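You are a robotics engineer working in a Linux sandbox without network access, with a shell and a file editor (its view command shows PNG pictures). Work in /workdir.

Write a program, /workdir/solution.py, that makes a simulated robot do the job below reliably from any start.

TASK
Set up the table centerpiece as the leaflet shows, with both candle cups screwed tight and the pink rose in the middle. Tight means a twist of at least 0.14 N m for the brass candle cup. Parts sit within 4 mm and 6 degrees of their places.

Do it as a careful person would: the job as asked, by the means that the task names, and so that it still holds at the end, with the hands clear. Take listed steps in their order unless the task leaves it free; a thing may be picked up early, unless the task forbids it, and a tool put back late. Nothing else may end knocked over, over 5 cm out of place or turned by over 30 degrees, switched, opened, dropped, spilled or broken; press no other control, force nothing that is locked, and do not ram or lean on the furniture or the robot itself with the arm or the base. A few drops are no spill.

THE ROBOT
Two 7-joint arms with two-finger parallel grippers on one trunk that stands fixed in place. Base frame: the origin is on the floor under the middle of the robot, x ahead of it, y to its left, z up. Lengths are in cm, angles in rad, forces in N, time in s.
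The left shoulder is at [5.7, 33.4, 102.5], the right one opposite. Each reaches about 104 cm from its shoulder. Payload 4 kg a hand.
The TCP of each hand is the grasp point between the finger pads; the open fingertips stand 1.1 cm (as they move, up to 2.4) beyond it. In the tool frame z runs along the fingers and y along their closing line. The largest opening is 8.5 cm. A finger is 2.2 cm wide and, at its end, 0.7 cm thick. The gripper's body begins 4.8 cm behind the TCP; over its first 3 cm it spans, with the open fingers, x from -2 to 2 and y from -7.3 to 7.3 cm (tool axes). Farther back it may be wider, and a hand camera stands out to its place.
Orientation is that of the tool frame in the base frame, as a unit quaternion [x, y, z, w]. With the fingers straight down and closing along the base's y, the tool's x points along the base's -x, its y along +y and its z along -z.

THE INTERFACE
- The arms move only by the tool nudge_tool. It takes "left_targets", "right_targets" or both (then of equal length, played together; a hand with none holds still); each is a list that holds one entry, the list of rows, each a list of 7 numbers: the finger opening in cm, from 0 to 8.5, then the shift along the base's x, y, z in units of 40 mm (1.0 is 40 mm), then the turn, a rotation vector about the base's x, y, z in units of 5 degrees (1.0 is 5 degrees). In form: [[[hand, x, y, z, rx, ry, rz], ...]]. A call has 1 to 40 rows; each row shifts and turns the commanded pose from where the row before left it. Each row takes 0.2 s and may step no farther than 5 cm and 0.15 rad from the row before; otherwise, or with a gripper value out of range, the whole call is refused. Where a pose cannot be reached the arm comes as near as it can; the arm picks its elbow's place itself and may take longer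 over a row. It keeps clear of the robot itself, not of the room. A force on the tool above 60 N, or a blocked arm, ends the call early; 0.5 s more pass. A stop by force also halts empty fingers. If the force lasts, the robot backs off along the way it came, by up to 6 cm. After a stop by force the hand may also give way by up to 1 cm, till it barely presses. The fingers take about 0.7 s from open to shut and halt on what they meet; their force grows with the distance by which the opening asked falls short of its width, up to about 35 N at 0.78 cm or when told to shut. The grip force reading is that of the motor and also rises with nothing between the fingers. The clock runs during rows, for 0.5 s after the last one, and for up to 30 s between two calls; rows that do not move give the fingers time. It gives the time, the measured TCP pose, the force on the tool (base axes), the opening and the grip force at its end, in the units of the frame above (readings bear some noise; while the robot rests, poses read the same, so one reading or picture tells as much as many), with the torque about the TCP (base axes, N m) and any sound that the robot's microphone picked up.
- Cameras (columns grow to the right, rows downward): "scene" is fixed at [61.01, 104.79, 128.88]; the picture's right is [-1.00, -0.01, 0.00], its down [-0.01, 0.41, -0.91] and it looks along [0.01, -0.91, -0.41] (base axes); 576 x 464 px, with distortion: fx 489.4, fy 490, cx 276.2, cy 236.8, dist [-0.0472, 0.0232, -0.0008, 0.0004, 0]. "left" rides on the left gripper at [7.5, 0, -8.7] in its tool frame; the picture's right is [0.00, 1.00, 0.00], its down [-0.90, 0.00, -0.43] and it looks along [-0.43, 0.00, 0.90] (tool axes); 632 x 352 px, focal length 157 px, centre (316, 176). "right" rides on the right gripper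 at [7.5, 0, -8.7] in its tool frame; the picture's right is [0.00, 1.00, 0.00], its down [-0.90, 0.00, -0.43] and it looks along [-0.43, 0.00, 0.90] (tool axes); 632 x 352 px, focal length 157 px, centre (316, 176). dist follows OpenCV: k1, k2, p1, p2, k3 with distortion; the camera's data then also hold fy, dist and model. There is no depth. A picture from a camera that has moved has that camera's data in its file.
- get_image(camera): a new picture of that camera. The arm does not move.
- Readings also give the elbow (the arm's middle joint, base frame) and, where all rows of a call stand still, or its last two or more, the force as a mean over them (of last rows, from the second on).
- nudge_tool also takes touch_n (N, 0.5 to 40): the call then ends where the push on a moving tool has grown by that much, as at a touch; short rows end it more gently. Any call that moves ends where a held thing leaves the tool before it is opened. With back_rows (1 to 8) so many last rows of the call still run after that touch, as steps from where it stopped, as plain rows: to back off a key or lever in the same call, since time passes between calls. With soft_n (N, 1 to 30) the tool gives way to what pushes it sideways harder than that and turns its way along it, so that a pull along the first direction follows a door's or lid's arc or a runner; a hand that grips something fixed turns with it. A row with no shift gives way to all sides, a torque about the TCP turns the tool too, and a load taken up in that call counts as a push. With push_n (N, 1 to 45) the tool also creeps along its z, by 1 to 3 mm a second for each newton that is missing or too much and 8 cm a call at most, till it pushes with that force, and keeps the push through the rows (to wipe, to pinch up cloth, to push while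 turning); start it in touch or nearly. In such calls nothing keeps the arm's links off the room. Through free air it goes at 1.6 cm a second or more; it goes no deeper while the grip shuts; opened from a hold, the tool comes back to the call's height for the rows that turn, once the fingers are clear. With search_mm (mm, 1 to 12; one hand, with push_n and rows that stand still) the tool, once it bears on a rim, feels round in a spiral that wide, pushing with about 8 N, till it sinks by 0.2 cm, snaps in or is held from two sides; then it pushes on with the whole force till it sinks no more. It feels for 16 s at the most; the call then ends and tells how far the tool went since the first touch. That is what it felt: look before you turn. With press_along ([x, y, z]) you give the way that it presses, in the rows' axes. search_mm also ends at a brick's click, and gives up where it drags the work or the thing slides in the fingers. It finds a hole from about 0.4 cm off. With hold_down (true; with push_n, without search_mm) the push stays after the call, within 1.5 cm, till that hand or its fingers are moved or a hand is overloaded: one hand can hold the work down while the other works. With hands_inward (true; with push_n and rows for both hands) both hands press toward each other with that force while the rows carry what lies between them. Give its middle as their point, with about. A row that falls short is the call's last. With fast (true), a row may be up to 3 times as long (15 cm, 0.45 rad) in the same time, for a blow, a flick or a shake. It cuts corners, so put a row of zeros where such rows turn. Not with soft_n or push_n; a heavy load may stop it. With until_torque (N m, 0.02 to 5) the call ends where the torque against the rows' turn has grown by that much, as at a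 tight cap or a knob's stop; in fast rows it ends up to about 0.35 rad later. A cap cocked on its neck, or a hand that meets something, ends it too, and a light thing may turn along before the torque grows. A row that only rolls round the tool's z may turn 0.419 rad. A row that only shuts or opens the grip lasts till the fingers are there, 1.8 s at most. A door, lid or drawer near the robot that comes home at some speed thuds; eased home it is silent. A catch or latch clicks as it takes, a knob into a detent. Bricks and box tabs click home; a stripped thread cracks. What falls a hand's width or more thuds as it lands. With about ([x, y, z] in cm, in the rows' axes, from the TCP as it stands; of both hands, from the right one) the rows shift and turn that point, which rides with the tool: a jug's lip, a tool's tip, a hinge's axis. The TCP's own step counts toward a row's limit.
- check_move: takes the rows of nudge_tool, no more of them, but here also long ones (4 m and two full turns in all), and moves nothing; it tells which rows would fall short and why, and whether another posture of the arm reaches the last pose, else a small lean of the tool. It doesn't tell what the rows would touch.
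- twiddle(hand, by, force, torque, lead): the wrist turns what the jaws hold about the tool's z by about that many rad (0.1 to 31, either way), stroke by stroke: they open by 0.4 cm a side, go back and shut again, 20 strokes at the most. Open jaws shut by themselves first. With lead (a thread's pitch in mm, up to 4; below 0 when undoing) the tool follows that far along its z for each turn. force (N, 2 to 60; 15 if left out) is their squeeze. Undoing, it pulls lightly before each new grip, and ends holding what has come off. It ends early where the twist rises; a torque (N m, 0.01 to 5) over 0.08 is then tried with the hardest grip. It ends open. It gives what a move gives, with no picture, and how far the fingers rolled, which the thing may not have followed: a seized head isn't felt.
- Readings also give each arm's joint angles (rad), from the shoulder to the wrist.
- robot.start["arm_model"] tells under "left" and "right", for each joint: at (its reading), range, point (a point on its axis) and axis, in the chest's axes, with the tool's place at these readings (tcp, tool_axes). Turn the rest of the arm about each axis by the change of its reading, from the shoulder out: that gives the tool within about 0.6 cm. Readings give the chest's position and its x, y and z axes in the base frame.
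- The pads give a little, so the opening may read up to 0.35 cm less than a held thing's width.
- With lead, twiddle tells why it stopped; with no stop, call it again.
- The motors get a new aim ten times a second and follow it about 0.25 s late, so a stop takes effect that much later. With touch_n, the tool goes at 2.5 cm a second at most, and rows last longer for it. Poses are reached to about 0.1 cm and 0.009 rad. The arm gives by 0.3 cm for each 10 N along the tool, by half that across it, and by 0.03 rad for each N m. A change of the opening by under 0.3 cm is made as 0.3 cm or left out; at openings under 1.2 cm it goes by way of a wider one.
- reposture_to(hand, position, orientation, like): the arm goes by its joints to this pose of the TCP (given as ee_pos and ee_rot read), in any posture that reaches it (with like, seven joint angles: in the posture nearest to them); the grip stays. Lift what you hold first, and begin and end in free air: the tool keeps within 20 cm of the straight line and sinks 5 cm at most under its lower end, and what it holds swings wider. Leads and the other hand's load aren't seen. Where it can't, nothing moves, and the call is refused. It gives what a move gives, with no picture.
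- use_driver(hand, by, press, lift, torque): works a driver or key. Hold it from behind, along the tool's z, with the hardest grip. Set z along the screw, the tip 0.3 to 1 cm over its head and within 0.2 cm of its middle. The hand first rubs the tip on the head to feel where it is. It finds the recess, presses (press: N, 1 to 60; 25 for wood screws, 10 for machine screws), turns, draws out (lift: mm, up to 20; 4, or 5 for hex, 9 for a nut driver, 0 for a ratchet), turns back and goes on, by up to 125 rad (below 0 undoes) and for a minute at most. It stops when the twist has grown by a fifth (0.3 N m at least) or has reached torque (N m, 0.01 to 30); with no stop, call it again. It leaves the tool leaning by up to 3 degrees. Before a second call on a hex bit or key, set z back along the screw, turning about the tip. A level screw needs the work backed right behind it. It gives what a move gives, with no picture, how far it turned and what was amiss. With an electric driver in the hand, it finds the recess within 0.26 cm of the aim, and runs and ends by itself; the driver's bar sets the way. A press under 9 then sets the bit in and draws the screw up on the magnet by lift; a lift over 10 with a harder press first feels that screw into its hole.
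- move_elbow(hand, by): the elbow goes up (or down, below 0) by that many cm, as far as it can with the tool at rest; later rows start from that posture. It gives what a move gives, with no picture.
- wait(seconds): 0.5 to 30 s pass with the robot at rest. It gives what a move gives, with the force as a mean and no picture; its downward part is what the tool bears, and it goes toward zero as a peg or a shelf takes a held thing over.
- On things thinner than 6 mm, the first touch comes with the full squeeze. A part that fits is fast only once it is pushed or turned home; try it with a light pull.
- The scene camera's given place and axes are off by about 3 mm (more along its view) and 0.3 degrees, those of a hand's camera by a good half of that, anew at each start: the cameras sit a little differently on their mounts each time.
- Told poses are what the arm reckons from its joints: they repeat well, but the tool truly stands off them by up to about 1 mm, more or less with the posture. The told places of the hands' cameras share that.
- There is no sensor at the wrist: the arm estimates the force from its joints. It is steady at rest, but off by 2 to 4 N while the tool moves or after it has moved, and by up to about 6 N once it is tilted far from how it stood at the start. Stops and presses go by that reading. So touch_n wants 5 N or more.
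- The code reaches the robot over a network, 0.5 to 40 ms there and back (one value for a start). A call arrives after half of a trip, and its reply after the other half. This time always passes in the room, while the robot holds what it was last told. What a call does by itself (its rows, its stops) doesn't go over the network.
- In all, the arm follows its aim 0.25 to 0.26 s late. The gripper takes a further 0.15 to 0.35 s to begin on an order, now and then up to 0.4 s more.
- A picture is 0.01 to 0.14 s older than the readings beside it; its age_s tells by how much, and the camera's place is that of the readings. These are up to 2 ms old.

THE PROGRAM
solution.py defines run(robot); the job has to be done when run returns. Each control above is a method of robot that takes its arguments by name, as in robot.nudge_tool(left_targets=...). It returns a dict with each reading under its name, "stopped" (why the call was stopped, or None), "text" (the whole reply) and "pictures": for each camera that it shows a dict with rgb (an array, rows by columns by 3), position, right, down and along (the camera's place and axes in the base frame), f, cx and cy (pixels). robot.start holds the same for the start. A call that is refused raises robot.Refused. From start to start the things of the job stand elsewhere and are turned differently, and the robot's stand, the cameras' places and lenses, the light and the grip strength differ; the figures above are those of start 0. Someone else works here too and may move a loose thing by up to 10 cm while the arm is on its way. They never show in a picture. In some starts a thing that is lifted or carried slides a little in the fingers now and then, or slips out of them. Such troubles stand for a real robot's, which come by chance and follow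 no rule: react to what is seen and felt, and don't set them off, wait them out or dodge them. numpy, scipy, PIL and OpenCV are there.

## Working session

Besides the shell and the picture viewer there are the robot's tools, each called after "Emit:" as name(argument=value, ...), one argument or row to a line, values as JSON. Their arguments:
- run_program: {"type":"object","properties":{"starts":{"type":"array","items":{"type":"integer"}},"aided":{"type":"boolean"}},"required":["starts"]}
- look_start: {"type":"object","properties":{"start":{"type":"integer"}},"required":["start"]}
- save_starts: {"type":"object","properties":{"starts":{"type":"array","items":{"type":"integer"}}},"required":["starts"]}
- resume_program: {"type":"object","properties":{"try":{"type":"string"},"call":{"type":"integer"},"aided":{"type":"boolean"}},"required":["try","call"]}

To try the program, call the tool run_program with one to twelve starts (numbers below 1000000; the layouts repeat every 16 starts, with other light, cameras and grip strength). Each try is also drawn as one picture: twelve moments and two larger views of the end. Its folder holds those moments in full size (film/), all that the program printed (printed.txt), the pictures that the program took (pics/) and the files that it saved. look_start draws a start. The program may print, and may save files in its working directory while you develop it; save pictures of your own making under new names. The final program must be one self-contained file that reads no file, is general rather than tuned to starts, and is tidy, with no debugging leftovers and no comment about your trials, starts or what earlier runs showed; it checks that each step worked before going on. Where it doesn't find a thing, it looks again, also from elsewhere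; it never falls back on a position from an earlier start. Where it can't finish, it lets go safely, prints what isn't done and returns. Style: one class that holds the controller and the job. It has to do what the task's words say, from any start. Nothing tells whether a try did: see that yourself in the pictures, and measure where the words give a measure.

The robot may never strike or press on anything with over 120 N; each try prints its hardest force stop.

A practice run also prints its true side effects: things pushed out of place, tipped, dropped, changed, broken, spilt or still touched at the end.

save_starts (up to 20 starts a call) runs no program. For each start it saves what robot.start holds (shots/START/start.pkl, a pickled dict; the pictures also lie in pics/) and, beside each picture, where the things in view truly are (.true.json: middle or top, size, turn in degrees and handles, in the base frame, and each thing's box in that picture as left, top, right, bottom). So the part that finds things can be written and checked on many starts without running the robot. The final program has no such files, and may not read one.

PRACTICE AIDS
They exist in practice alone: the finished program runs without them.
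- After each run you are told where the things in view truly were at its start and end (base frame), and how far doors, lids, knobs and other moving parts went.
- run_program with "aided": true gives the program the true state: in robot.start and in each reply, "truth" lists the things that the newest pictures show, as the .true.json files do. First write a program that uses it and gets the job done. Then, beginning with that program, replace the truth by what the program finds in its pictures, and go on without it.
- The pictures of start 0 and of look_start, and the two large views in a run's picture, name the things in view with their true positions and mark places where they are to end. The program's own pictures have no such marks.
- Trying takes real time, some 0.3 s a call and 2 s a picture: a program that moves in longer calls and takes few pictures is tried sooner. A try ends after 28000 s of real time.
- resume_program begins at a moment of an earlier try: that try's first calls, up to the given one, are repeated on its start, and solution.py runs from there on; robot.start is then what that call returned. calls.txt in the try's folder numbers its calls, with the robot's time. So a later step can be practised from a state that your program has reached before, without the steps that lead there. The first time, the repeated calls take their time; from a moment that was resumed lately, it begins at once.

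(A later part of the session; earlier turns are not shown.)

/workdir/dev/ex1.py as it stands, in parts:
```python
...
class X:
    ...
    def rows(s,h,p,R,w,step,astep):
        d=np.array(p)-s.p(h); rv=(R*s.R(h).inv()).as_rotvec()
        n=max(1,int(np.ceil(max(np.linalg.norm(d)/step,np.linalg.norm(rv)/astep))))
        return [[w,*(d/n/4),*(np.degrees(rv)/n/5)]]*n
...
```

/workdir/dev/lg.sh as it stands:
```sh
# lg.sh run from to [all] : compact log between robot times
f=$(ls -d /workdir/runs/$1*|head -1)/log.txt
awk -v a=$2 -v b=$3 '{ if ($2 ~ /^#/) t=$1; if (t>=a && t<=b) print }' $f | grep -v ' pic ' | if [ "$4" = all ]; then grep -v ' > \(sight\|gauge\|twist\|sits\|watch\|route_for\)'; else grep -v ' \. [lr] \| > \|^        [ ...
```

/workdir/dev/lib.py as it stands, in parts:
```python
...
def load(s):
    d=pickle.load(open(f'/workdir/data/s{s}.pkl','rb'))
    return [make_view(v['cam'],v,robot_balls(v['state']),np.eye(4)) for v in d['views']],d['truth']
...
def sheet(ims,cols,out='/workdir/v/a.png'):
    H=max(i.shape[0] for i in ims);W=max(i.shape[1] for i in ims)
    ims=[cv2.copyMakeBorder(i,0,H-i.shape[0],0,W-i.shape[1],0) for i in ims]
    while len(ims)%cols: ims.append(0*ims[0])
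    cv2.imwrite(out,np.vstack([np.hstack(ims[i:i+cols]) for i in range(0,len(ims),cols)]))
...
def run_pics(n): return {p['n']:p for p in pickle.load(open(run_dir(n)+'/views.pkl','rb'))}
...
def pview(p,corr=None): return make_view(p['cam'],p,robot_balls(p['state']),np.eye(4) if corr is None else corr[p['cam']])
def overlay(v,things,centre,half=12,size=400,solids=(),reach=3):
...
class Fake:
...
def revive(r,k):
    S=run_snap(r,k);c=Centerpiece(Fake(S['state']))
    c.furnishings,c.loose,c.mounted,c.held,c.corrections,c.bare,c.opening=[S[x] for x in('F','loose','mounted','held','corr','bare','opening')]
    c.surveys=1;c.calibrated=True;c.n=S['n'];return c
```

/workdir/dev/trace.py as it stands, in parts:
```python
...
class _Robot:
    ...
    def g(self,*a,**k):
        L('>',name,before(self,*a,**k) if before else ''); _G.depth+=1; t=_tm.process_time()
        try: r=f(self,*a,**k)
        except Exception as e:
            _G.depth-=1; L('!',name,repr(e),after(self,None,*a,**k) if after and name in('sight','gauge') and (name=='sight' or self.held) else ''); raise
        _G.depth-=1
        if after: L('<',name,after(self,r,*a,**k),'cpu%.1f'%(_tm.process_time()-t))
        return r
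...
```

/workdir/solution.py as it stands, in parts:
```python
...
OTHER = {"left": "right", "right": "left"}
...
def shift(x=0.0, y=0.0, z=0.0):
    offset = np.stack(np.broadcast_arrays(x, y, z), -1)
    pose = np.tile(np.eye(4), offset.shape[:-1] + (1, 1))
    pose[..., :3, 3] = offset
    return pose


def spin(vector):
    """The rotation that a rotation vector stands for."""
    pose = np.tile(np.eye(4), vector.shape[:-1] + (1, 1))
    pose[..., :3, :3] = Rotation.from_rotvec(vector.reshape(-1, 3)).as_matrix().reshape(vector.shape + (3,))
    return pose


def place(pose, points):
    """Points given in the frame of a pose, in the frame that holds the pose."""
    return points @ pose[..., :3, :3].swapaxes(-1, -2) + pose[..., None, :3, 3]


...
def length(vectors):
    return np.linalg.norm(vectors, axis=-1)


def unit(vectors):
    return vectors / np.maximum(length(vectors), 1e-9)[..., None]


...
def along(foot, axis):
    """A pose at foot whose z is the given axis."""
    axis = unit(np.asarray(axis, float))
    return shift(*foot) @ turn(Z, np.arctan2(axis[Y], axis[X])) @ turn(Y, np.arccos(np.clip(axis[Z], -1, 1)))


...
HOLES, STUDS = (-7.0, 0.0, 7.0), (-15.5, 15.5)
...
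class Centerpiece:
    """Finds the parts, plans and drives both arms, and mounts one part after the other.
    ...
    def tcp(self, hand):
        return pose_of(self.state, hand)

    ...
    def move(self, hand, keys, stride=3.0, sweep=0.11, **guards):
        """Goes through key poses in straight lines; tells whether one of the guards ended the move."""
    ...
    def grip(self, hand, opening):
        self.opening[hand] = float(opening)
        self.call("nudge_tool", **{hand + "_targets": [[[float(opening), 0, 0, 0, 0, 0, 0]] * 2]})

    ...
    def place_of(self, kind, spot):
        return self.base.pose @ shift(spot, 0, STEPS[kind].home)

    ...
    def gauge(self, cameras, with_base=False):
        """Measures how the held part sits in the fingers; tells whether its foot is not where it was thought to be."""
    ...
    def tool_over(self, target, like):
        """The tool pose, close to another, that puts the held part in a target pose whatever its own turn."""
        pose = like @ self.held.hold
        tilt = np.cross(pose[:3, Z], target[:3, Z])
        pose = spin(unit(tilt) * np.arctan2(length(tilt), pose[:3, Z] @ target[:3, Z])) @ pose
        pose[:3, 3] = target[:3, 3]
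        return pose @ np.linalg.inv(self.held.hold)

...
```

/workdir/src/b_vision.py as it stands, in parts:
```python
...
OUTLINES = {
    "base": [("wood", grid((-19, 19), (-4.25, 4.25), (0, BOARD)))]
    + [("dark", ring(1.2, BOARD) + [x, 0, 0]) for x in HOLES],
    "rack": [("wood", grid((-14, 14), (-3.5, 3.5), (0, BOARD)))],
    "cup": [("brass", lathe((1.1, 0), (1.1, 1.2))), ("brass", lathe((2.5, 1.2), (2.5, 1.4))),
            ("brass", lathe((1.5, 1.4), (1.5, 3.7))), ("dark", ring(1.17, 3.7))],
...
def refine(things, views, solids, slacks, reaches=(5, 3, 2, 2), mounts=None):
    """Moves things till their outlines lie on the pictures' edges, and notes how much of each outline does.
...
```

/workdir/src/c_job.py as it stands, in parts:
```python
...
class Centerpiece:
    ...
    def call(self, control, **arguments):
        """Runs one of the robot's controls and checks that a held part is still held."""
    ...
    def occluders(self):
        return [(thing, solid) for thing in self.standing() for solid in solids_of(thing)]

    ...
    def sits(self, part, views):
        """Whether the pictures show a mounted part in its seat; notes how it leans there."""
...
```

```bash
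cd /workdir/dev; cat > mkres.py <<'E'
# mkres.py run call script [trace]: solution.py = src + the state of that run at that call + script
import sys,glob,base64,pickle
r,k,script=sys.argv[1],int(sys.argv[2]),sys.argv[3]
f=[f for f in sorted(glob.glob('/workdir/runs/%s/snap*.pkl'%r)) if int(f[-8:-4])<=k][-1];print(f)
src=''.join(open(f).read() for f in sorted(glob.glob('/workdir/src/*.py')))
if len(sys.argv)>4: src+=open('/workdir/dev/trace.py').read()
src+='''
import pickle,base64
def revived(robot):
    S=pickle.loads(base64.b64decode(%r));c=Centerpiece(robot)
    c.furnishings,c.loose,c.mounted,c.held,c.corrections,c.opening=[S[x] for x in('F','loose','mounted','held','corr','opening')]
    c.table=S.get('table');c.surveys=1;c.calibrated=True;return c
'''%base64.b64encode(pickle.dumps({a:b for a,b in pickle.load(open(f,'rb')).items() if a!='bare'}))
open('/workdir/solution.py','w').write(src+open(script).read())
E
cat > ex3.py <<'E'

def run(robot):
    np.set_printoptions(precision=2, suppress=True)
    c=revived(robot);h=c.held.hand;part=c.held.part;cams=[h,'scene',OTHER[h]];like=c.tcp(h)
    spot=min(HOLES,key=lambda s:length(c.place_of('rose',s)[:2,3]-part.pose[:2,3]));home=c.place_of('rose',spot)
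    az=np.arctan2(like[1,2],like[0,2]);fz=unit(like[:3,2]*[1,1,0]);fy=np.cross([0,0,1],fz)
    S=[(0,0,0,.12),(3.4,.1,90,.05),(3.4,.1,0,.05),(3.4,.1,180,.05),(3.4,.1,-90,-.15),(0,0,0,-.15)]
    res={s:[] for s in S}
    def truth():
        T=robot.get_image(camera=OTHER[h])['truth']
        return [min([u for u in T if n in u['name']],key=lambda u:length(np.array(u['centre'][:2])-home[:2,3])) for n in('silk','tube')]
    try:
      for i in range(48):
        s=S[i%len(S)];lean,foot,d,dz=s;d=az+np.radians(d);u=np.array([np.cos(d),np.sin(d),0])
        c.move(h,[c.tool_over(shift(z=1.0)@home,like)],stride=.4)
        tgt=shift(*(foot*u+[0,0,dz]))@shift(*home[:3,3])@spin(np.radians(lean)*np.cross([0,0,1],u))
        c.move(h,[c.tool_over(shift(z=.6)@tgt,like)],stride=.2);c.move(h,[c.tool_over(tgt,like)],stride=.1)
        r0,t0=truth();e0=np.array(r0['centre'])-place(part.pose,np.array([[0,0,8.8]]))[0]
        tool=np.linalg.inv(c.held.hold);c.held=None;c.grip(h,3.0);c.move(h,[c.tcp(h)@shift(z=-6)],stride=1.2)
        r,t=truth();off=np.array(r['centre'])-t['centre']
        print(s,'before',r0['tilt'],'tube',t0['tilt'],'err',np.array([e0@fz,e0@fy,e0[2]]),'after',r['tilt'],'dir %.0f'%np.degrees(np.arctan2(off@fy,off@fz)),'tube',t['tilt'])
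        res[s].append(r['tilt'])
        # take it again
        w=unit(off*[1,1,0]);ax=w*np.sin(np.radians(r['tilt']))+[0,0,np.cos(np.radians(r['tilt']))]
        p=np.array(r['centre'])+3.2*ax;g=like.copy();g[:3,3]=p-1.5*like[:3,2]
        c.move(h,[g@shift(z=-4),g],stride=.8);c.grip(h,0)
        part.pose=along(np.array(r['centre'])-8.8*ax,ax)
        hold=np.linalg.inv(c.tcp(h))@part.pose;axis=hold[:3,Z]*[1,0,1]
        hold[:3,:3]=spin(np.cross(hold[:3,Z],unit(axis)))[:3,:3]@hold[:3,:3];hold[1,3]=0
        c.held=Record(hand=h,part=part,hold=hold)
        c.move(h,[shift(z=4)@c.tcp(h)],stride=.8);c.move(h,[c.tool_over(shift(z=9.4)@home,like)],stride=.8)
        if c.gauge(cams): c.move(h,[c.tool_over(shift(z=9.4)@home,like)],stride=.8);c.gauge(cams)
        c.move(h,[c.tool_over(shift(z=8.7)@home,like)],stride=.8)
    except Exception as e: print('ERR',repr(e))
    for s in S: print(s,res[s])
E
python mkres.py 031_start6 701 ex3.py
```

```text
/workdir/runs/031_start6/snap0701.pkl
```

Emit:
resume_program(
  try="031_start6",
  call=701,
  aided=true,
)

```text
start 6: the program ran to its end; ended at 1382 s after 197 calls; force stops 0; side effects: cp rose2 is still touched; picture: runs/032_start6/film.png
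truly, at the start (base frame, cm): centerpiece base middle [68.4, 9.8, 76.2], turned -136.0 degrees; glass tube vase middle [91.4, 11.4, 78.4], turned 20.0 degrees; white silk rose middle [36.1, 3.0, 75.1], turned 78.0 degrees; glass tube vase middle [70.4, 32.3, 78.4], turned -152.0 degrees; pink silk rose middle [67.6, -25.4, 75.2], turned 45.0 degrees; glass tube vase middle [60.2, 29.2, 78.4], turned -133.0 degrees; white silk rose middle [68.2, -3.7, 75.2], turned -39.0 degrees; red taper candle middle [91.4, 21.4, 82.7], turned -142.0 degrees; red taper candle middle [56.7, -18.8, 82.7], turned -134.0 degrees; brass candle cup middle [50.9, 12.9, 75.8], turned 121.0 degrees; brass candle cup middle [48.0, 4.5, 75.8], turned 14.0 degrees; rose holder middle [49.1, -11.5, 75.8], turned -134.0 degrees
truly, at the end (base frame, cm): centerpiece base middle [68.4, 9.8, 76.2], turned -135.0 degrees; glass tube vase middle [73.4, 14.7, 79.6], turned 17.0 degrees; white silk rose middle [72.9, 14.9, 84.6], turned 83.0 degrees; glass tube vase middle [63.2, 4.9, 79.7], turned -172.0 degrees; pink silk rose middle [68.7, 10.3, 84.6], turned -57.0 degrees; glass tube vase middle [68.4, 9.9, 79.6], turned -149.0 degrees; white silk rose middle [63.3, 4.8, 89.6], turned 86.0 degrees; red taper candle middle [79.4, 20.7, 86.6], turned -146.0 degrees; red taper candle middle [57.3, -1.1, 86.6], turned -137.0 degrees; brass candle cup middle [79.5, 20.7, 79.5], turned 177.0 degrees; brass candle cup middle [57.4, -1.1, 79.5], turned 23.0 degrees; rose holder middle [49.1, -11.5, 75.8], turned -134.0 degrees; vase holder middle [85.0, 29.7, 75.8], turned -142.0 degrees; centerpiece leaflet middle [95.1, -3.5, 87.3], turned -135.0 degrees
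(0, 0, 0, 0.12) before 0 tube 0 err [-0.03 -0.07  0.09] after 7 dir -53 tube 0
(3.4, 0.1, 90, 0.05) before 4 tube 0 err [ 0.04 -0.03  0.05] after 4 dir 136 tube 0
(3.4, 0.1, 0, 0.05) before 4 tube 1 err [ 0.02 -0.05  0.11] after 4 dir 4 tube 0
(3.4, 0.1, 180, 0.05) before 3 tube 1 err [ 0.01 -0.06 -0.02] after 7 dir 26 tube 0
(3.4, 0.1, -90, -0.15) before 3 tube 0 err [-0.1  -0.02 -0.06] after 3 dir -86 tube 0
(0, 0, 0, -0.15) before 1 tube 0 err [-0.04 -0.02  0.03] after 7 dir 83 tube 0
(0, 0, 0, 0.12) before 0 tube 0 err [ 0.02 -0.07  0.06] after 4 dir 136 tube 0
(3.4, 0.1, 90, 0.05) before 3 tube 1 err [-0.01 -0.09  0.06] after 7 dir -175 tube 0
(3.4, 0.1, 0, 0.05) before 3 tube 0 err [-0.09  0.01  0.13] after 3 dir 15 tube 0
(3.4, 0.1, 180, 0.05) before 4 tube 1 err [-0.12 -0.04 -0.05] after 7 dir 26 tube 0
(3.4, 0.1, -90, -0.15) before 3 tube 0 err [ 0.01 -0.05 -0.03] after 3 dir -86 tube 0
(0, 0, 0, -0.15) before 0 tube 0 err [-0.04  0.02  0.06] after 7 dir -16 tube 0
(0, 0, 0, 0.12) before 0 tube 0 err [-0.07 -0.03 -0.05] after 4 dir -85 tube 0
ERR RuntimeError('the right arm fell short')
(0, 0, 0, 0.12) [7, 4, 4]
(3.4, 0.1, 90, 0.05) [4, 7]
(3.4, 0.1, 0, 0.05) [4, 3]
(3.4, 0.1, 180, 0.05) [7, 7]
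(3.4, 0.1, -90, -0.15) [3, 3]
(0, 0, 0, -0.15) [7, 7]
```

```bash
cd /workdir/dev; python - <<'E'
s=open('ex3.py').read()
s=s.replace("S=[(0,0,0,.12),(3.4,.1,90,.05),(3.4,.1,0,.05),(3.4,.1,180,.05),(3.4,.1,-90,-.15),(0,0,0,-.15)]","S=[(2.2,.1,0,.05),(2.2,.1,90,.05),(2.2,.1,180,.05),(2.2,.1,-90,.05),(1.5,.2,0,.05),(1.5,.2,90,.05),(1.5,.2,180,.05),(1.5,.2,-90,.05)]")
s=s.replace("        # take it again\n","        if i%4==3:\n            p=c.tcp(h);c.call('reposture_to',hand=h,position=p[:3,3].tolist(),orientation=Rotation.from_matrix(p[:3,:3]).as_quat().tolist(),like=q0.tolist()) if 0 else 0\n")
s=s.replace("print('ERR',repr(e))","print('ERR',repr(e),c.state['text'][:1500])")
s=s.replace("        print(s,'before'","        if r['tilt']>4: print(s,'before'")
open('ex3.py','w').write(s)
E
python mkres.py 031_start6 701 ex3.py
```

```text
/workdir/runs/031_start6/snap0701.pkl
```

Emit:
resume_program(
  try="031_start6",
  call=701,
  aided=true,
)

```text
start 6: the program ran to its end; ended at 1397 s after 212 calls; force stops 0; side effects: cp rose2 is still touched; picture: runs/033_start6/film.png
truly, at the start (base frame, cm): centerpiece base middle [68.4, 9.8, 76.2], turned -136.0 degrees; glass tube vase middle [91.4, 11.4, 78.4], turned 20.0 degrees; white silk rose middle [36.1, 3.0, 75.1], turned 78.0 degrees; glass tube vase middle [70.4, 32.3, 78.4], turned -152.0 degrees; pink silk rose middle [67.6, -25.4, 75.2], turned 45.0 degrees; glass tube vase middle [60.2, 29.2, 78.4], turned -133.0 degrees; white silk rose middle [68.2, -3.7, 75.2], turned -39.0 degrees; red taper candle middle [91.4, 21.4, 82.7], turned -142.0 degrees; red taper candle middle [56.7, -18.8, 82.7], turned -134.0 degrees; brass candle cup middle [50.9, 12.9, 75.8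], turned 121.0 degrees; brass candle cup middle [48.0, 4.5, 75.8], turned 14.0 degrees; rose holder middle [49.1, -11.5, 75.8], turned -134.0 degrees
truly, at the end (base frame, cm): centerpiece base middle [68.4, 9.8, 76.2], turned -135.0 degrees; glass tube vase middle [73.4, 14.7, 79.6], turned 17.0 degrees; white silk rose middle [72.9, 14.9, 84.6], turned 83.0 degrees; glass tube vase middle [63.4, 4.9, 79.6], turned -165.0 degrees; pink silk rose middle [68.7, 10.3, 84.6], turned -57.0 degrees; glass tube vase middle [68.4, 9.9, 79.6], turned -149.0 degrees; white silk rose middle [63.3, 4.8, 90.1], turned 103.0 degrees; red taper candle middle [79.4, 20.7, 86.6], turned -146.0 degrees; red taper candle middle [57.3, -1.1, 86.6], turned -137.0 degrees; brass candle cup middle [79.5, 20.7, 79.5], turned 177.0 degrees; brass candle cup middle [57.4, -1.1, 79.5], turned 23.0 degrees; rose holder middle [49.1, -11.5, 75.8], turned -134.0 degrees; vase holder middle [85.0, 29.7, 75.8], turned -142.0 degrees; centerpiece leaflet middle [95.1, -3.5, 87.3], turned -135.0 degrees
(2.2, 0.1, 0, 0.05) before 2 tube 0 err [-0.05  0.02  0.01] after 5 dir 24 tube 0
(1.5, 0.2, 180, 0.05) before 1 tube 0 err [-0.05 -0.04  0.06] after 6 dir 52 tube 0
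(1.5, 0.2, 90, 0.05) before 2 tube 0 err [-0.1  -0.03  0.1 ] after 7 dir -106 tube 0
ERR RuntimeError('the right arm fell short') time: 1397.0
left_ee_pos: [65.59, 25.18, 93.4]
left_ee_rot: [-0.531, 0.589, -0.409, -0.451]
left_ft_force: [3.4, -1.9, -1.6]
left_ft_torque: [-0.35, 0.38, -0.67]
left_width: 3.01
left_grasp_force: 0.1
left_joint angles: [-0.641, 1.396, -0.997, 0.878, -0.272, 1.491, 1.868]
left_elbow: [38.61, 58.41, 110.3]
right_ee_pos: [61.93, 5.07, 87.5]
right_ee_rot: [0.749, -0.089, 0.65, 0.092]
right_ft_force: [0.6, -2.8, 0.9]
right_ft_torque: [0.29, 0.43, 0.58]
right_width: 0.38
right_grasp_force: 22.5
right_joint angles: [1.058, 1.15, 0.016, 1.513, -1.407, -1.316, 0.496]
right_elbow: [25.3, 0.2, 119.7]
right joints allow a turn about the tool's z of: [3.665, -2.443]
chest position: [-0.0, 0.01, 102.49]
chest axes: [[1.0, 0.0, 0.0], [0.0, 1.0, 0.0], [0.0, 0.0, 1.0]]
(2.2, 0.1, 0, 0.05) [5, 4]
(2.2, 0.1, 90, 0.05) [3, 3]
(2.2, 0.1, 180, 0.05) [2, 3]
(2.2, 0.1, -90, 0.05) [3, 3]
(1.5, 0.2, 0, 0.05) [3, 2]
(1.5, 0.2, 90, 0.05) [3, 7]
(1.5, 0.2, 180, 0.05) [6]
(1.5, 0.2, -90, 0.05) [3]
```

```bash
cd /workdir; tail -22 runs/033_start6/calls.txt; ls runs/033_start6 runs/033_start6/pics | tail -20
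```

```text
892 1370.8 s nudge_tool
893 1370.8 s get_image
894 1370.8 s get_image
895 1370.8 s get_image
896 1371.8 s nudge_tool
897 1376.3 s nudge_tool
898 1377.8 s nudge_tool
899 1379.5 s nudge_tool
900 1379.5 s get_image
901 1380.9 s nudge_tool
902 1382.5 s nudge_tool
903 1382.5 s get_image
904 1385.0 s nudge_tool
905 1386.5 s nudge_tool
906 1388.2 s nudge_tool
907 1390.1 s nudge_tool
908 1390.1 s get_image
909 1390.2 s get_image
910 1390.2 s get_image
911 1391.2 s nudge_tool
912 1395.7 s nudge_tool
913 1397.0 s nudge_tool
945_left.json
945_left.png
948_left.json
948_left.png
953_right.json
953_right.png
954_scene.json
954_scene.png
955_left.json
955_left.png
960_left.json
960_left.png
963_left.json
963_left.png
968_right.json
968_right.png
969_scene.json
969_scene.png
970_left.json
970_left.png
```

View /workdir/runs/033_start6/film.png

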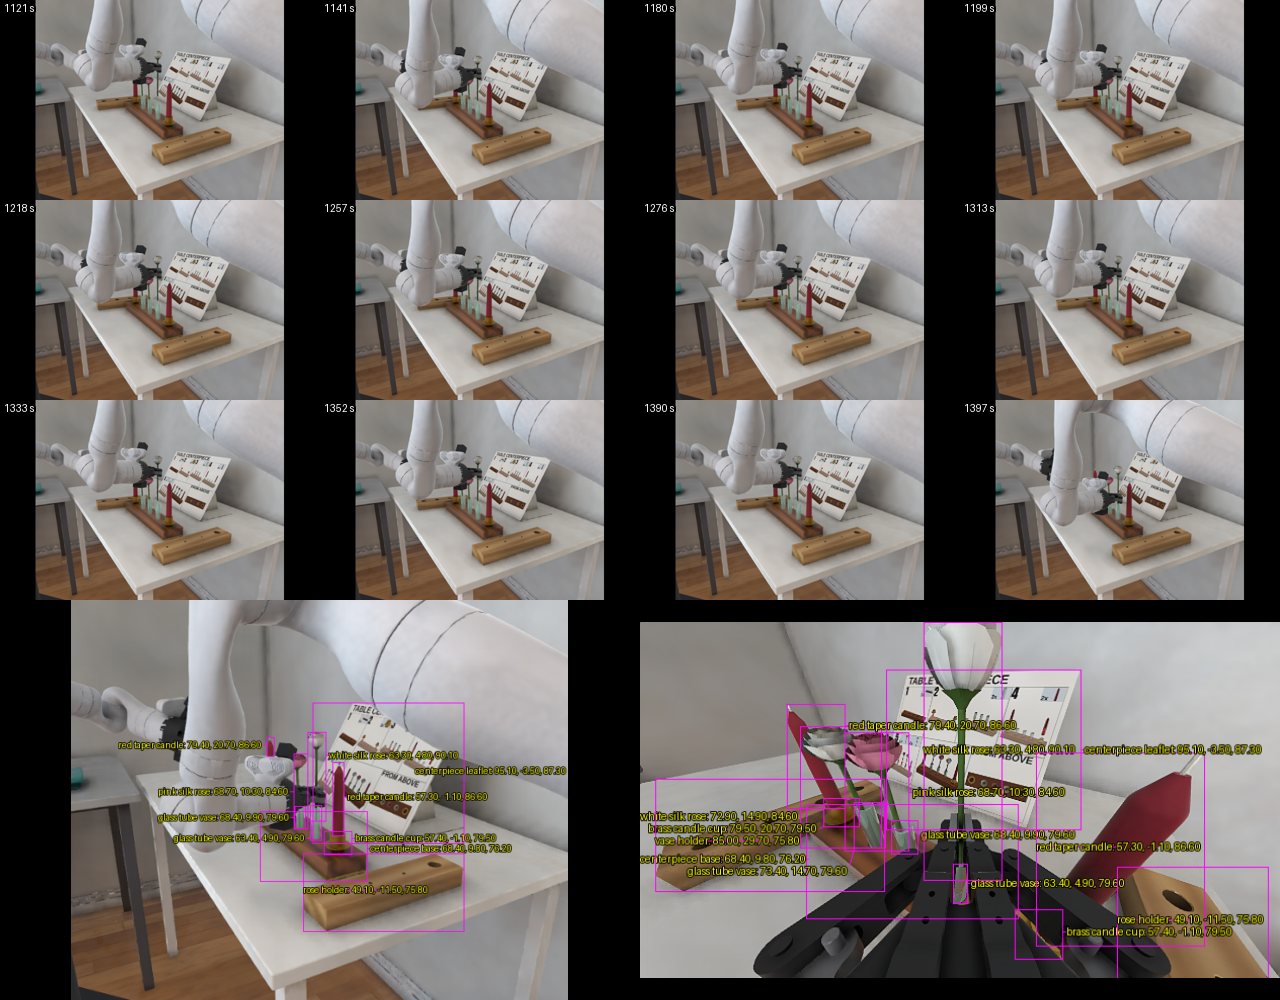

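```bash
cd /workdir/runs/033_start6/pics; python - <<'E'
import cv2,numpy as np,json
ims=[cv2.imread(f) for f in('955_left.png','963_left.png','968_right.png','970_left.png')]
cv2.imwrite('/workdir/v/a.png',np.vstack([np.hstack(ims[:2]),np.hstack(ims[2:])]))
for f in('953_right','968_right'): print(json.load(open(f+'.json')))
E
ls ../film
```

```text
{'position': [53.97, 7.62, 105.21], 'right': [-0.2529, -0.9675, -0.0022], 'down': [-0.4527, 0.1203, -0.8836], 'along': [0.855, -0.2226, -0.4683], 'f': 157.2, 'cx': 316.0, 'cy': 176.0, 'age_s': 0.038}
{'position': [54.51, 7.51, 105.82], 'right': [-0.2543, -0.9671, 0.0047], 'down': [-0.5104, 0.1301, -0.8501], 'along': [0.8216, -0.2185, -0.5267], 'f': 157.2, 'cx': 316.0, 'cy': 176.0, 'age_s': 0.029}
00_1121s.png
01_1141s.png
02_1180s.png
03_1199s.png
04_1218s.png
05_1257s.png
06_1276s.png
07_1313s.png
08_1333s.png
09_1352s.png
10_1390s.png
11_1397s.png
```

View /workdir/v/a.png

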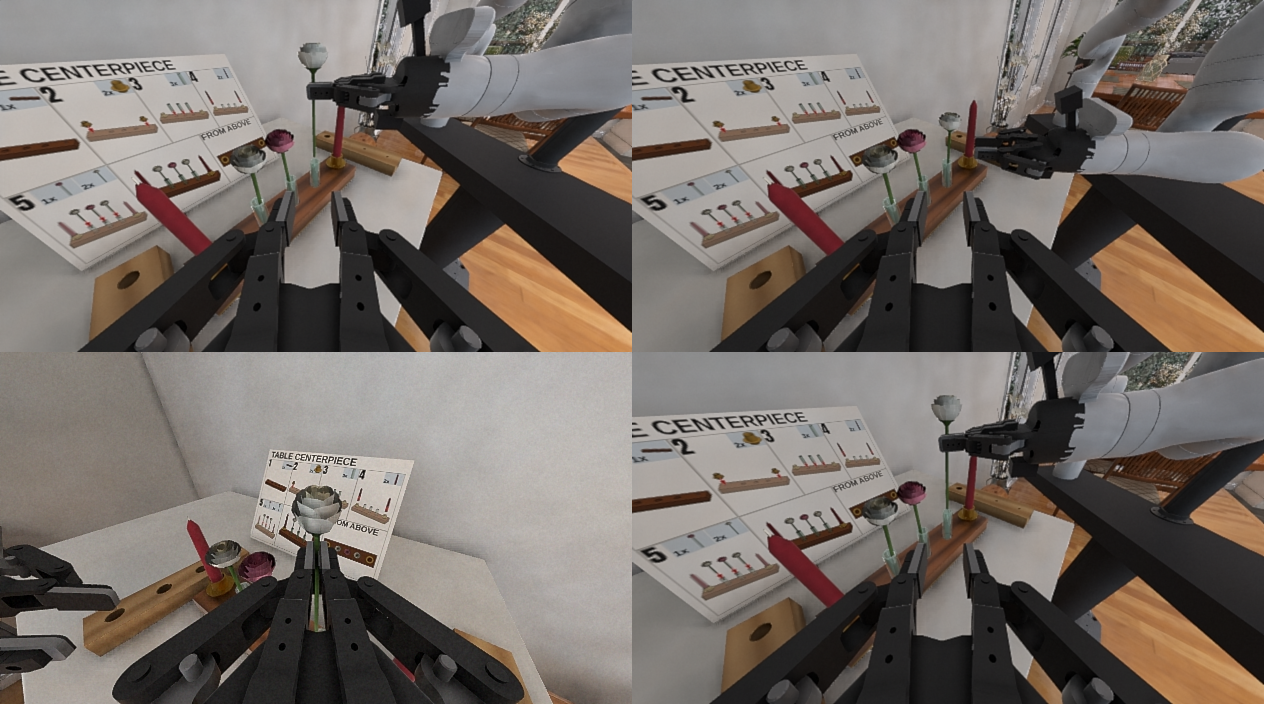

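```bash
cd /workdir/dev; cat > ex3.py <<'E'

def run(robot):
    np.set_printoptions(precision=2, suppress=True)
    c=revived(robot);h=c.held.hand;part=c.held.part;cams=[h,'scene',OTHER[h]];like=c.tcp(h)
    spot=min(HOLES,key=lambda s:length(c.place_of('rose',s)[:2,3]-part.pose[:2,3]));home=c.place_of('rose',spot)
    az=np.arctan2(like[1,2],like[0,2]);fz=unit(like[:3,2]*[1,1,0]);fy=np.cross([0,0,1],fz)
    S=[(2.6,.05,d,m) for m in('touch','touchup',.2) for d in (90,-90,0)]
    res={s:[] for s in S}
    def truth():
        T=robot.get_image(camera=OTHER[h])['truth']
        return [min([u for u in T if n in u['name']],key=lambda u:length(np.array(u['centre'][:2])-home[:2,3])) for n in('silk','tube')]
    try:
      for i in range(63):
        s=S[i%len(S)];lean,foot,d,m=s;d=az+np.radians(d);u=np.array([np.cos(d),np.sin(d),0])
        for _ in range(4):
            if not c.move(h,[c.tool_over(shift(z=7.2)@home,like),c.tool_over(shift(z=1.0)@home,like)],stride=.4,touch_n=6): break
            r0,t0=truth();print('caught',part.pose[:3,3],r0['centre'],r0['tilt'],place(part.pose,np.array([[0,0,8.8]]))[0],t0['centre'],t0['tilt'],c.state[h+'_ft_force'])
            c.move(h,[c.tool_over(shift(z=9.4)@home,like)],stride=.8);c.gauge(cams);c.move(h,[c.tool_over(shift(z=8.7)@home,like)],stride=.8)
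        tgt=shift(*(foot*u))@shift(*home[:3,3])@spin(np.radians(lean)*np.cross([0,0,1],u))
        c.move(h,[c.tool_over(shift(z=.6)@tgt,like)],stride=.2)
        if isinstance(m,str):
            c.move(h,[c.tool_over(shift(z=-.6)@tgt,like)],stride=.06,touch_n=5);zz=part.pose[2,3]-home[2,3]
            if m=='touchup': c.move(h,[shift(z=.1)@c.tcp(h)],stride=.1)
        else: c.move(h,[c.tool_over(shift(z=m)@tgt,like)],stride=.1);zz=m
        F=c.state[h+'_ft_force']
        c.held=None;c.grip(h,3.0);c.move(h,[c.tcp(h)@shift(z=-6)],stride=1.2)
        r,t=truth();off=np.array(r['centre'])-t['centre']
        if r['tilt']>4: print(s,'z%.2f'%zz,'F',F,'after',r['tilt'],'dir %.0f'%np.degrees(np.arctan2(off@fy,off@fz)),'tube',t['tilt'])
        res[s].append(r['tilt'])
        w=unit(off*[1,1,0]);ax=w*np.sin(np.radians(r['tilt']))+[0,0,np.cos(np.radians(r['tilt']))]
        p=np.array(r['centre'])+3.2*ax;g=like.copy();g[:3,3]=p-1.5*like[:3,2]
        c.move(h,[g@shift(z=-4),g],stride=.8);c.grip(h,0)
        part.pose=along(np.array(r['centre'])-8.8*ax,ax)
        hold=np.linalg.inv(c.tcp(h))@part.pose;axis=hold[:3,Z]*[1,0,1]
        hold[:3,:3]=spin(np.cross(hold[:3,Z],unit(axis)))[:3,:3]@hold[:3,:3];hold[1,3]=0
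        c.held=Record(hand=h,part=part,hold=hold)
        c.move(h,[shift(z=4)@c.tcp(h)],stride=.8);c.move(h,[c.tool_over(shift(z=9.4)@home,like)],stride=.8)
        if c.gauge(cams): c.move(h,[c.tool_over(shift(z=9.4)@home,like)],stride=.8);c.gauge(cams)
        c.move(h,[c.tool_over(shift(z=8.7)@home,like)],stride=.8)
    except Exception as e: print('ERR',repr(e))
    for s in S: print(s,res[s])
E
python mkres.py 031_start6 701 ex3.py
```

```text
/workdir/runs/031_start6/snap0701.pkl
```

Emit:
resume_program(
  try="031_start6",
  call=701,
  aided=true,
)

```text
start 6: the program ran to its end; ended at 2442 s after 917 calls; force stops 0; side effects: cp rose2 is still touched; picture: runs/034_start6/film.png
truly, at the start (base frame, cm): centerpiece base middle [68.4, 9.8, 76.2], turned -136.0 degrees; glass tube vase middle [91.4, 11.4, 78.4], turned 20.0 degrees; white silk rose middle [36.1, 3.0, 75.1], turned 78.0 degrees; glass tube vase middle [70.4, 32.3, 78.4], turned -152.0 degrees; pink silk rose middle [67.6, -25.4, 75.2], turned 45.0 degrees; glass tube vase middle [60.2, 29.2, 78.4], turned -133.0 degrees; white silk rose middle [68.2, -3.7, 75.2], turned -39.0 degrees; red taper candle middle [91.4, 21.4, 82.7], turned -142.0 degrees; red taper candle middle [56.7, -18.8, 82.7], turned -134.0 degrees; brass candle cup middle [50.9, 12.9, 75.8], turned 121.0 degrees; brass candle cup middle [48.0, 4.5, 75.8], turned 14.0 degrees; rose holder middle [49.1, -11.5, 75.8], turned -134.0 degrees
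truly, at the end (base frame, cm): centerpiece base middle [68.4, 9.8, 76.2], turned -135.0 degrees; glass tube vase middle [73.4, 14.7, 79.6], turned 17.0 degrees; white silk rose middle [72.9, 14.9, 84.6], turned 83.0 degrees; glass tube vase middle [63.4, 4.8, 79.6], turned -166.0 degrees; pink silk rose middle [68.7, 10.3, 84.6], turned -57.0 degrees; glass tube vase middle [68.4, 9.9, 79.6], turned -149.0 degrees; white silk rose middle [63.5, 5.0, 93.3], turned 95.0 degrees; red taper candle middle [79.4, 20.7, 86.6], turned -146.0 degrees; red taper candle middle [57.3, -1.1, 86.6], turned -137.0 degrees; brass candle cup middle [79.5, 20.7, 79.5], turned 177.0 degrees; brass candle cup middle [57.4, -1.1, 79.5], turned 23.0 degrees; vase holder middle [85.0, 29.7, 75.8], turned -142.0 degrees; rose holder middle [49.1, -11.5, 75.8], turned -134.0 degrees; centerpiece leaflet middle [95.1, -3.5, 87.3], turned -135.0 degrees
(2.6, 0.05, -90, 'touch') z-0.04 F [0.4, -2.8, 1.0] after 5 dir -86 tube 0
(2.6, 0.05, -90, 0.2) z0.20 F [0.8, -2.8, 1.0] after 5 dir -86 tube 0
caught [63.61  5.13 84.01] [63.5, 5.1, 92.9] 0 [63.57  5.09 92.81] [63.4, 4.7, 79.6] 3 [0.8, -2.4, 0.2]
(2.6, 0.05, 0, 'touchup') z-0.02 F [-0.6, -4.1, 0.1] after 5 dir 5 tube 0
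(2.6, 0.05, 90, 'touch') z-0.05 F [0.2, -2.1, 2.0] after 5 dir -7 tube 0
(2.6, 0.05, 90, 0.2) z0.20 F [-0.8, -2.9, -0.7] after 7 dir 94 tube 0
(2.6, 0.05, 90, 'touchup') z0.03 F [0.6, -3.2, -0.2] after 5 dir -7 tube 0
(2.6, 0.05, -90, 'touchup') z0.01 F [0.3, -2.2, 0.1] after 6 dir -75 tube 0
caught [63.56  5.02 84.03] [63.4, 5.0, 92.9] 1 [63.51  5.01 92.83] [63.3, 4.7, 79.7] 4 [1.9, -2.1, 2.3]
(2.6, 0.05, -90, 'touchup') z-0.04 F [1.2, -1.6, 0.6] after 5 dir 15 tube 0
(2.6, 0.05, 0, 'touchup') z-0.03 F [0.3, -3.3, 2.1] after 5 dir 4 tube 0
(2.6, 0.05, 90, 'touch') z-0.01 F [0.2, -3.3, 1.9] after 7 dir -165 tube 0
(2.6, 0.05, 90, 0.2) z0.20 F [0.2, -2.4, 1.7] after 5 dir 95 tube 0
(2.6, 0.05, 0, 'touchup') z-0.02 F [0.1, -3.0, 0.4] after 5 dir 24 tube 0
(2.6, 0.05, 90, 'touch') [3, 3, 5, 3, 4, 7, 3]
(2.6, 0.05, -90, 'touch') [5, 4, 4, 4, 4, 4, 4]
(2.6, 0.05, 0, 'touch') [3, 3, 4, 3, 3, 4, 4]
(2.6, 0.05, 90, 'touchup') [3, 3, 3, 5, 4, 3, 4]
(2.6, 0.05, -90, 'touchup') [4, 4, 4, 6, 5, 3, 2]
(2.6, 0.05, 0, 'touchup') [3, 5, 4, 3, 5, 4, 5]
(2.6, 0.05, 90, 0.2) [3, 3, 7, 4, 3, 5, 4]
(2.6, 0.05, -90, 0.2) [5, 4, 4, 3, 3, 3, 4]
(2.6, 0.05, 0, 0.2) [3, 4, 4, 4, 4, 4, 3]
```

```bash
cd /workdir/dev; cat > t13.py <<'E'
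# collects the rose checks of aided runs: (controller, views, spot, truth)
from lib import *
import re
def cases(tag):
    for d in sorted(glob.glob('/workdir/runs/%s_*'%tag)):
        L=open(d+'/log.txt').read().split('\n');P={p['n']:p for p in pickle.load(open(d+'/views.pkl','rb'))};pics=[];seen=set()
        for i,l in enumerate(L):
            if ' pic ' in l: pics.append(int(l.split()[-2]))
            if '> survey' in l or '> let_go' in l: pics=[]
            if '< sits' in l and ' rose@' in l:
                k=int(re.search(r'#(\d+)',l)[1]);S=pickle.load(open(d+'/snap%04d.pkl'%k,'rb'))
                c=Centerpiece(Fake(S['state']));c.furnishings,c.loose,c.mounted,c.corrections=[S[x] for x in('F','loose','mounted','corr')]
                c.furnishings=[f for f in c.furnishings]
                at=np.array([float(x) for x in re.search(r'rose@\[([^]]*)\]',l)[1].split()])
                spot=min(HOLES,key=lambda s:length(c.place_of('rose',s)[:2,3]-at[:2]));home=c.place_of('rose',spot)
                c.loose=[p for p in c.loose if length(p.pose[:2,3]-home[:2,3])>1.5]
                c.mounted['rose',spot]=part=Record(kind='rose',pose=home)
                T=[u for n in pics for u in P[n]['truth'] if 'silk' in u['name'] and length(np.array(u['centre'][:2])-home[:2,3])<1.5]
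                if T: yield d[-7:],k,c,[pview(P[n],c.corrections) for n in pics],part,T[0]
if __name__=='__main__':
    full=list(OUTLINES['rose']);rows=[]
    for name,k,c,V,part,u in cases(sys.argv[1]):
        home=part.pose;out=[]
        c.sits(part,V);out.append(part.lean);seen=part.seen
        for var in range(3):
            OUTLINES['rose']=full[:1] if var else full
            part.pose=seen;fr=home@shift(z=8.2)
            if var==2:
                m=place(seen,np.array([[0,0,8.2]]))[0];w=unit((m-home[:3,3])*[1,1,0]);part.pose=shift(*(fr[:3,3]+.51*w-m)*[1,1,0])@seen
            s=.06 if var==2 else .5
            refine([part],V,c.occluders(),[(fr,np.array([s,s,.05,.1,.1,1e-4]))],(3,2,2,2))
            out.append(np.degrees(np.arccos(part.pose[2,2])))
        OUTLINES['rose']=full
        rows.append([u['tilt'],len(V)]+out)
    R=np.array(rows)
    for many in(0,1):
      for t in np.unique(R[:,0]):
        m=(R[:,0]==t)&((R[:,1]>3)==many)
        if m.any(): print('many' if many else 'three',int(t),m.sum(),' | '.join('%.1f [%.1f %.1f]'%(x.mean(),x.min(),x.max()) for x in R[m,2:].T))
E
time python t13.py 031
```

```text
three 3 8 3.5 [3.0 3.8] | 3.5 [2.8 4.2] | 3.2 [2.1 3.7] | 2.9 [2.0 3.6]
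three 4 13 3.8 [3.2 4.3] | 3.9 [2.4 4.8] | 3.8 [2.9 4.4] | 3.6 [2.3 5.1]
three 5 3 4.4 [4.3 4.5] | 4.7 [4.3 5.0] | 4.8 [4.8 4.9] | 4.8 [4.2 5.2]
three 6 1 4.6 [4.6 4.6] | 5.5 [5.5 5.5] | 5.9 [5.9 5.9] | 5.4 [5.4 5.4]
three 7 13 5.4 [5.1 5.7] | 6.7 [6.1 7.4] | 6.6 [6.0 7.1] | 6.4 [5.6 8.0]
many 3 9 3.7 [3.3 4.5] | 3.4 [2.8 4.0] | 3.0 [2.3 3.3] | 2.9 [1.7 3.7]
many 4 19 4.2 [3.7 4.6] | 4.0 [3.2 4.7] | 4.0 [3.2 4.7] | 4.0 [3.1 4.9]
many 5 3 4.7 [4.5 5.0] | 4.8 [4.5 5.3] | 4.6 [4.5 4.7] | 4.7 [4.6 4.8]
many 6 4 5.6 [5.5 5.9] | 6.1 [5.8 6.6] | 6.1 [6.0 6.5] | 5.9 [5.7 6.0]
many 7 1 5.9 [5.9 5.9] | 6.5 [6.5 6.5] | 6.6 [6.6 6.6] | 6.7 [6.7 6.7]
real	1m38.317s
user	1m36.594s
sys	0m1.826s
```

```bash
cd /workdir; sh dev/lg.sh 031_start10 95 152 all | cut -c1-200 | grep -v 'rose@\|tube@\|candle@' | tail -36; echo ......; sh dev/lg.sh 031_start10 205 357 | cut -c1-250 | grep -v 'rose@\|tube@\|candle@' | head -30
```

```text
 105.3 #68 . l reposture_to [86.66 24.27 107.28] w2.92 F [-0.7 -0.3 1.9] T [0.02 0.39 -0.02] 
 107.2 #69 . l reposture_to [74.91 22.53 99.17] w2.92 F [1.1 -0.9 -0.5] T [0.24 0.42 0.06] 
 108.5 #70 . l 4 [75.2 22.53 89.14] w2.92 F [-0.7 -0.7 1.1] T [0.15 0. -0.15] 
 114.5 #71 . r 25 [55.44 18.62 87.88] w8.53 F [-0.8 3.4 -4.5] T [0.12 -0.43 -0.15] 
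 114.5 #71 < watch True
 114.5 #74 < gauge False cup@[75.35 22.88 86.63] t0.3 ERR[-0.05 0.08 -0.07] 0.3 sup0.70 h2.9 t15 | seen cup@[75.39 22.97 86.62] t4.4 ERR[-0.01 0.17 -0.08] 4.4 sup-1.00 | base@[64.31 11.95 76.24] t0.0 
 116.7 #75 . l 4 {'touch_n': 9} [75.06 22.64 85.87] w2.92 F [0.8 -2.9 0.8] T [0.49 0.27 -0.06] 
 118.0 #76 . l 4 {'touch_n': 9} [75.02 22.6 83.92] w2.92 F [0. -1.4 1.9] T [0.37 0.1 -0.09] 
 118.0 #79 < gauge True cup@[75.35 23.16 81.42] t1.6 ERR[0.15 0.26 -0.18] 1.6 sup0.77 h3.0 t13 | seen cup@[75.35 23.16 81.42] t1.6 ERR[0.15 0.26 -0.18] 1.6 sup-1.00 | base@[64.31 11.95 76.24] t0.0 ERR
 119.1 #80 . l 1 {'touch_n': 9} [75.06 22.42 84.09] w2.92 F [0.1 -1.2 1.2] T [0.3 0.13 -0.15] 
 119.1 #83 < gauge False cup@[75.37 22.92 81.6] t0.2 ERR[0.17 0.32 -0.1] -1.8 sup0.75 h3.0 t13 | seen cup@[75.36 22.95 81.6] t1.1 ERR[0.16 0.35 -0.1] -0.9 sup-1.00 | base@[64.31 11.95 76.25] t0.0 ERR[
 120.4 #84 . l 2 {'touch_n': 9} [74.86 22.41 83.31] w2.92 F [0.5 -1.3 2.] T [0.29 0.19 -0.15] 
 122.4 #85 . l 8 {'touch_n': 5.5} [74.92 22.39 82.71] w2.92 F [-0.1 -0.3 2.2] T [0.21 0.09 -0.28] stopped in row 7 (left hand): the force on the tool changed 
 124.1 #86 . l 5 [74.87 22.34 84.8] w2.92 F [-0.5 -1.3 0.2] T [0.3 0.12 -0.1] 
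 125.0 #87 . l 2 {'touch_n': 9} [75.07 22.46 84.05] w2.92 F [-2. -1.1 0.8] T [0.31 -0.23 -0.04] 
 125.0 #90 < gauge False cup@[75.37 22.96 81.55] t0.2 ERR[0.07 0.26 -0.15] -1.8 sup0.69 h3.0 t13 | seen cup@[75.36 22.97 81.55] t1.2 ERR[0.06 0.27 -0.15] -0.8 sup-1.00 | base@[64.31 11.95 76.25] t0.0 
 126.3 #91 . l 2 {'touch_n': 9} [74.92 22.44 83.38] w2.92 F [-2.3 -1.3 1.] T [0.31 -0.15 -0.09] 
 128.2 #92 . l 8 {'touch_n': 5.5} [74.96 22.43 82.71] w2.92 F [-2.3 -1.2 2.9] T [0.35 -0.21 -0.12] stopped in row 7 (left hand): the force on the tool changed 
 129.8 #93 . l 5 [74.9 22.43 84.84] w2.92 F [0.1 -2. -1.1] T [0.44 0.11 -0.07] 
 130.7 #94 . l 2 {'touch_n': 9} [75.15 22.59 84.14] w2.92 F [-0.4 -2.5 0.2] T [0.39 0.17 0.01] 
 130.7 #97 < gauge False cup@[75.45 23.09 81.58] t0.2 ERR[0.05 0.29 -0.22] -1.8 sup0.71 h3.0 t13 | seen cup@[75.48 23.12 81.58] t0.5 ERR[0.08 0.32 -0.22] -1.5 sup-1.00 | base@[64.31 11.95 76.25] t0.0 
 132.0 #98 . l 2 {'touch_n': 9} [75.09 22.55 83.36] w2.92 F [-0.3 -1.5 0.6] T [0.19 0.23 -0.16] 
 134.0 #99 . l 8 {'touch_n': 5.5} [75.12 22.5 82.7] w2.92 F [-1. -1.1 2.] T [0.26 0.18 -0.05] stopped in row 7 (left hand): the force on the tool changed 
 134.0 #99 > screw 
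 138.5 #100 . l 20 {'until_torque': 0.6} [75.08 23.55 82.68] w2.92 F [-0.6 -0.7 0.8] T [0.11 -0.06 -0.14] 
 140.0 #101 . l 2 [75.08 23.54 82.68] w4.25 F [-0.6 -0.7 1.6] T [0.1 -0.05 -0.14] 
 144.6 #102 . l 20 [75.2 22.08 83.33] w4.32 F [-2.5 -5.3 10.3] T [0.04 -0.11 -0.55] 
 145.3 #103 . l 1 [75.18 22.06 83.22] w4.35 F [-2. -9.7 15.3] T [0.04 -0.11 -0.49] 
 145.3 #103 ! screw RuntimeError('the left arm fell short') 
 145.3 #103 > let_go 
 147.4 #104 . l 2 [75.23 22.09 83.18] w4.90 F [-0.3 -3. 2.4] T [0.48 0.21 -0.16] 
 149.1 #105 . l 6 [74.2 21.82 87.88] w4.90 F [0.3 -0.9 -0.5] T [0.26 0.28 -0.05] 
 150.0 #106 . l 2 [74.42 21.06 89.01] w4.90 F [-1.2 0.5 1.] T [-0.02 0.15 -0.18] 
 151.1 #107 . l 2 [74.39 20.87 93.92] w4.83 F [-0.7 -2.5 1.3] T [0.49 0.06 -0.22] 
 151.1 #107 ! mount RuntimeError('the left arm fell short') 
 151.1 #107 > survey 
......
 215.3 #155 < sits False cup@[75.49 22.82 79.57] t1.2 ERR[-2.21 -0.68 -0.23] -46.8 sup0.07
 215.3 #155 < survey False
 272.5 #197 < survey False
 272.5 #197 < choose left cup@[64.45 39.5 75.85] t0.0 ERR[0.05 0. 0.05] 0.0 sup0.84 -> 15.5 h2.8 t15 c0.8 arc120
 285.3 #200 < sight cup@[64.49 39.42 75.85] t0.0 ERR[0.09 -0.08 0.05] 0.0 sup0.88
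 286.8 #203 < sight cup@[64.46 39.44 75.85] t0.0 ERR[0.06 -0.06 0.05] 0.0 sup0.91
 295.2 #208 < route_for_held 15.5 c0.4 arc120
 313.0 #217 < watch True
 313.0 #220 < gauge False cup@[75.37 22.92 86.83] t0.2 ERR[-0.03 0.02 0.13] 0.2 sup0.54 h2.8 t15 | seen cup@[75.31 22.87 86.83] t4.1 ERR[-0.09 -0.03 0.13] 4.1 sup-1.00 | base@[64.4 11.88 76.23] t0.0 ERR[0.1 -0.12 0.03] -0.0 sup0.8
 316.6 #225 < gauge False cup@[75.4 22.48 83.21] t0.5 ERR[0.1 -0.02 0.11] -2.5 sup0.51 h2.7 t15 | seen cup@[75.42 22.48 83.21] t3.7 ERR[0.12 -0.02 0.11] 0.7 sup-1.00 | base@[64.4 11.88 76.23] t0.0 ERR[0.1 -0.12 0.03] -0.0 sup0.91
 321.6 #232 < gauge False cup@[75.47 22.47 82.96] t0.3 ERR[0.07 -0.03 0.06] -2.7 sup0.46 h2.7 t15 | seen cup@[75.46 22.45 82.95] t4.2 ERR[0.06 -0.05 0.05] 1.2 sup-1.00 | base@[64.4 11.88 76.23] t0.0 ERR[0.1 -0.12 0.03] -0.0 sup0.8
 326.6 #239 < gauge False cup@[75.49 22.25 82.9] t0.2 ERR[0.09 -0.05 0.1] -1.8 sup0.55 h2.7 t15 | seen cup@[75.5 22.24 82.9] t0.6 ERR[0.1 -0.06 0.1] -1.4 sup-1.00 | base@[64.4 11.88 76.23] t0.0 ERR[0.1 -0.12 0.03] -0.0 sup0.91
 331.5 #246 < gauge False cup@[75.35 22.04 82.85] t0.5 ERR[0.05 -0.06 0.15] -1.5 sup0.49 h2.5 t15 | seen cup@[75.28 22.01 82.84] t4.5 ERR[-0.02 -0.09 0.14] 2.5 sup-1.00 | base@[64.4 11.88 76.23] t0.0 ERR[0.1 -0.12 0.03] -0.0 sup0.
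 336.8 #253 < gauge False cup@[75.45 21.92 82.79] t0.3 ERR[0.05 0.02 0.19] -2.7 sup0.49 h2.6 t15 | seen cup@[75.33 21.84 82.78] t3.4 ERR[-0.07 -0.06 0.18] 0.4 sup-1.00 | base@[64.4 11.88 76.23] t0.0 ERR[0.1 -0.12 0.03] -0.0 sup0.8
 341.6 #260 < gauge False cup@[75.46 21.56 82.77] t0.2 ERR[0.06 -0.04 0.27] -4.8 sup0.50 h2.4 t15 | seen cup@[75.39 21.51 82.76] t3.4 ERR[-0.01 -0.09 0.26] -1.6 sup-1.00 | base@[64.4 11.88 76.23] t0.0 ERR[0.1 -0.12 0.03] -0.0 sup0
 346.7 #267 < gauge False cup@[75.35 21.61 82.72] t0.5 ERR[0.05 0.01 0.32] -6.5 sup0.61 h2.4 t15 | seen cup@[75.28 21.56 82.72] t2.7 ERR[-0.02 -0.04 0.32] -4.3 sup-1.00 | base@[64.4 11.88 76.23] t0.0 ERR[0.1 -0.12 0.03] -0.0 sup0.
 351.5 #274 < gauge False cup@[75.38 21.59 82.52] t0.1 ERR[0.08 -0.01 0.12] -6.9 sup0.54 h2.6 t15 | seen cup@[75.33 21.52 82.52] t1.0 ERR[0.03 -0.08 0.12] -6.0 sup-1.00 | base@[64.4 11.88 76.23] t0.0 ERR[0.1 -0.12 0.03] -0.0 sup0.
 356.7 #278 ! mount RuntimeError('the cup does not go into its place') 
```

```bash
cd /workdir/dev; cat > t14.py <<'E'
# t14.py run calls... : overlays of gauge pictures, before and after the fit
from lib import *
r=sys.argv[1];P=run_pics(r+'/' if 0 else r);ims=[]
for k in map(int,sys.argv[2:]):
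    c=revive(r,k);part=c.held.part;ns=[n for n in range(c.n+1,c.n+4) if P[n]['state']['time']==c.state['time']]
    V=[pview(P[n],c.corrections) for n in ns];it=iter(V);c.view=lambda cam:next(it)
    c.gauge([v.camera for v in V]);m=place(part.seen,np.array([[0,0,{'cup':1.85,'tube':4.4,'candle':7.5,'rose':8.8}[part.kind]]]))[0]
    print(k,m,part.support,[ (u['centre'],u['tilt']) for u in P[ns[0]]['truth'] or [] if length(m-u['centre'])<1])
    for v in V: ims.append(overlay(v,[Record(kind=part.kind,pose=part.seen)],m,half=5 if part.kind=='cup' else 11,size=420,solids=[s for o,s in c.occluders()]))
sheet(ims,3)
E
python t14.py 031_start10 71 76 94
```

```text
71 [75.36 22.92 86.66] 0.6388772523202816 [([75.4, 22.8, 86.7], 0)]
76 [75.35 23.16 81.42] 0.7707400514947292 [([75.2, 22.9, 81.6], 0)]
94 [75.48 23.12 81.58] 0.7065818096830774 [([75.4, 22.8, 81.8], 2)]
```

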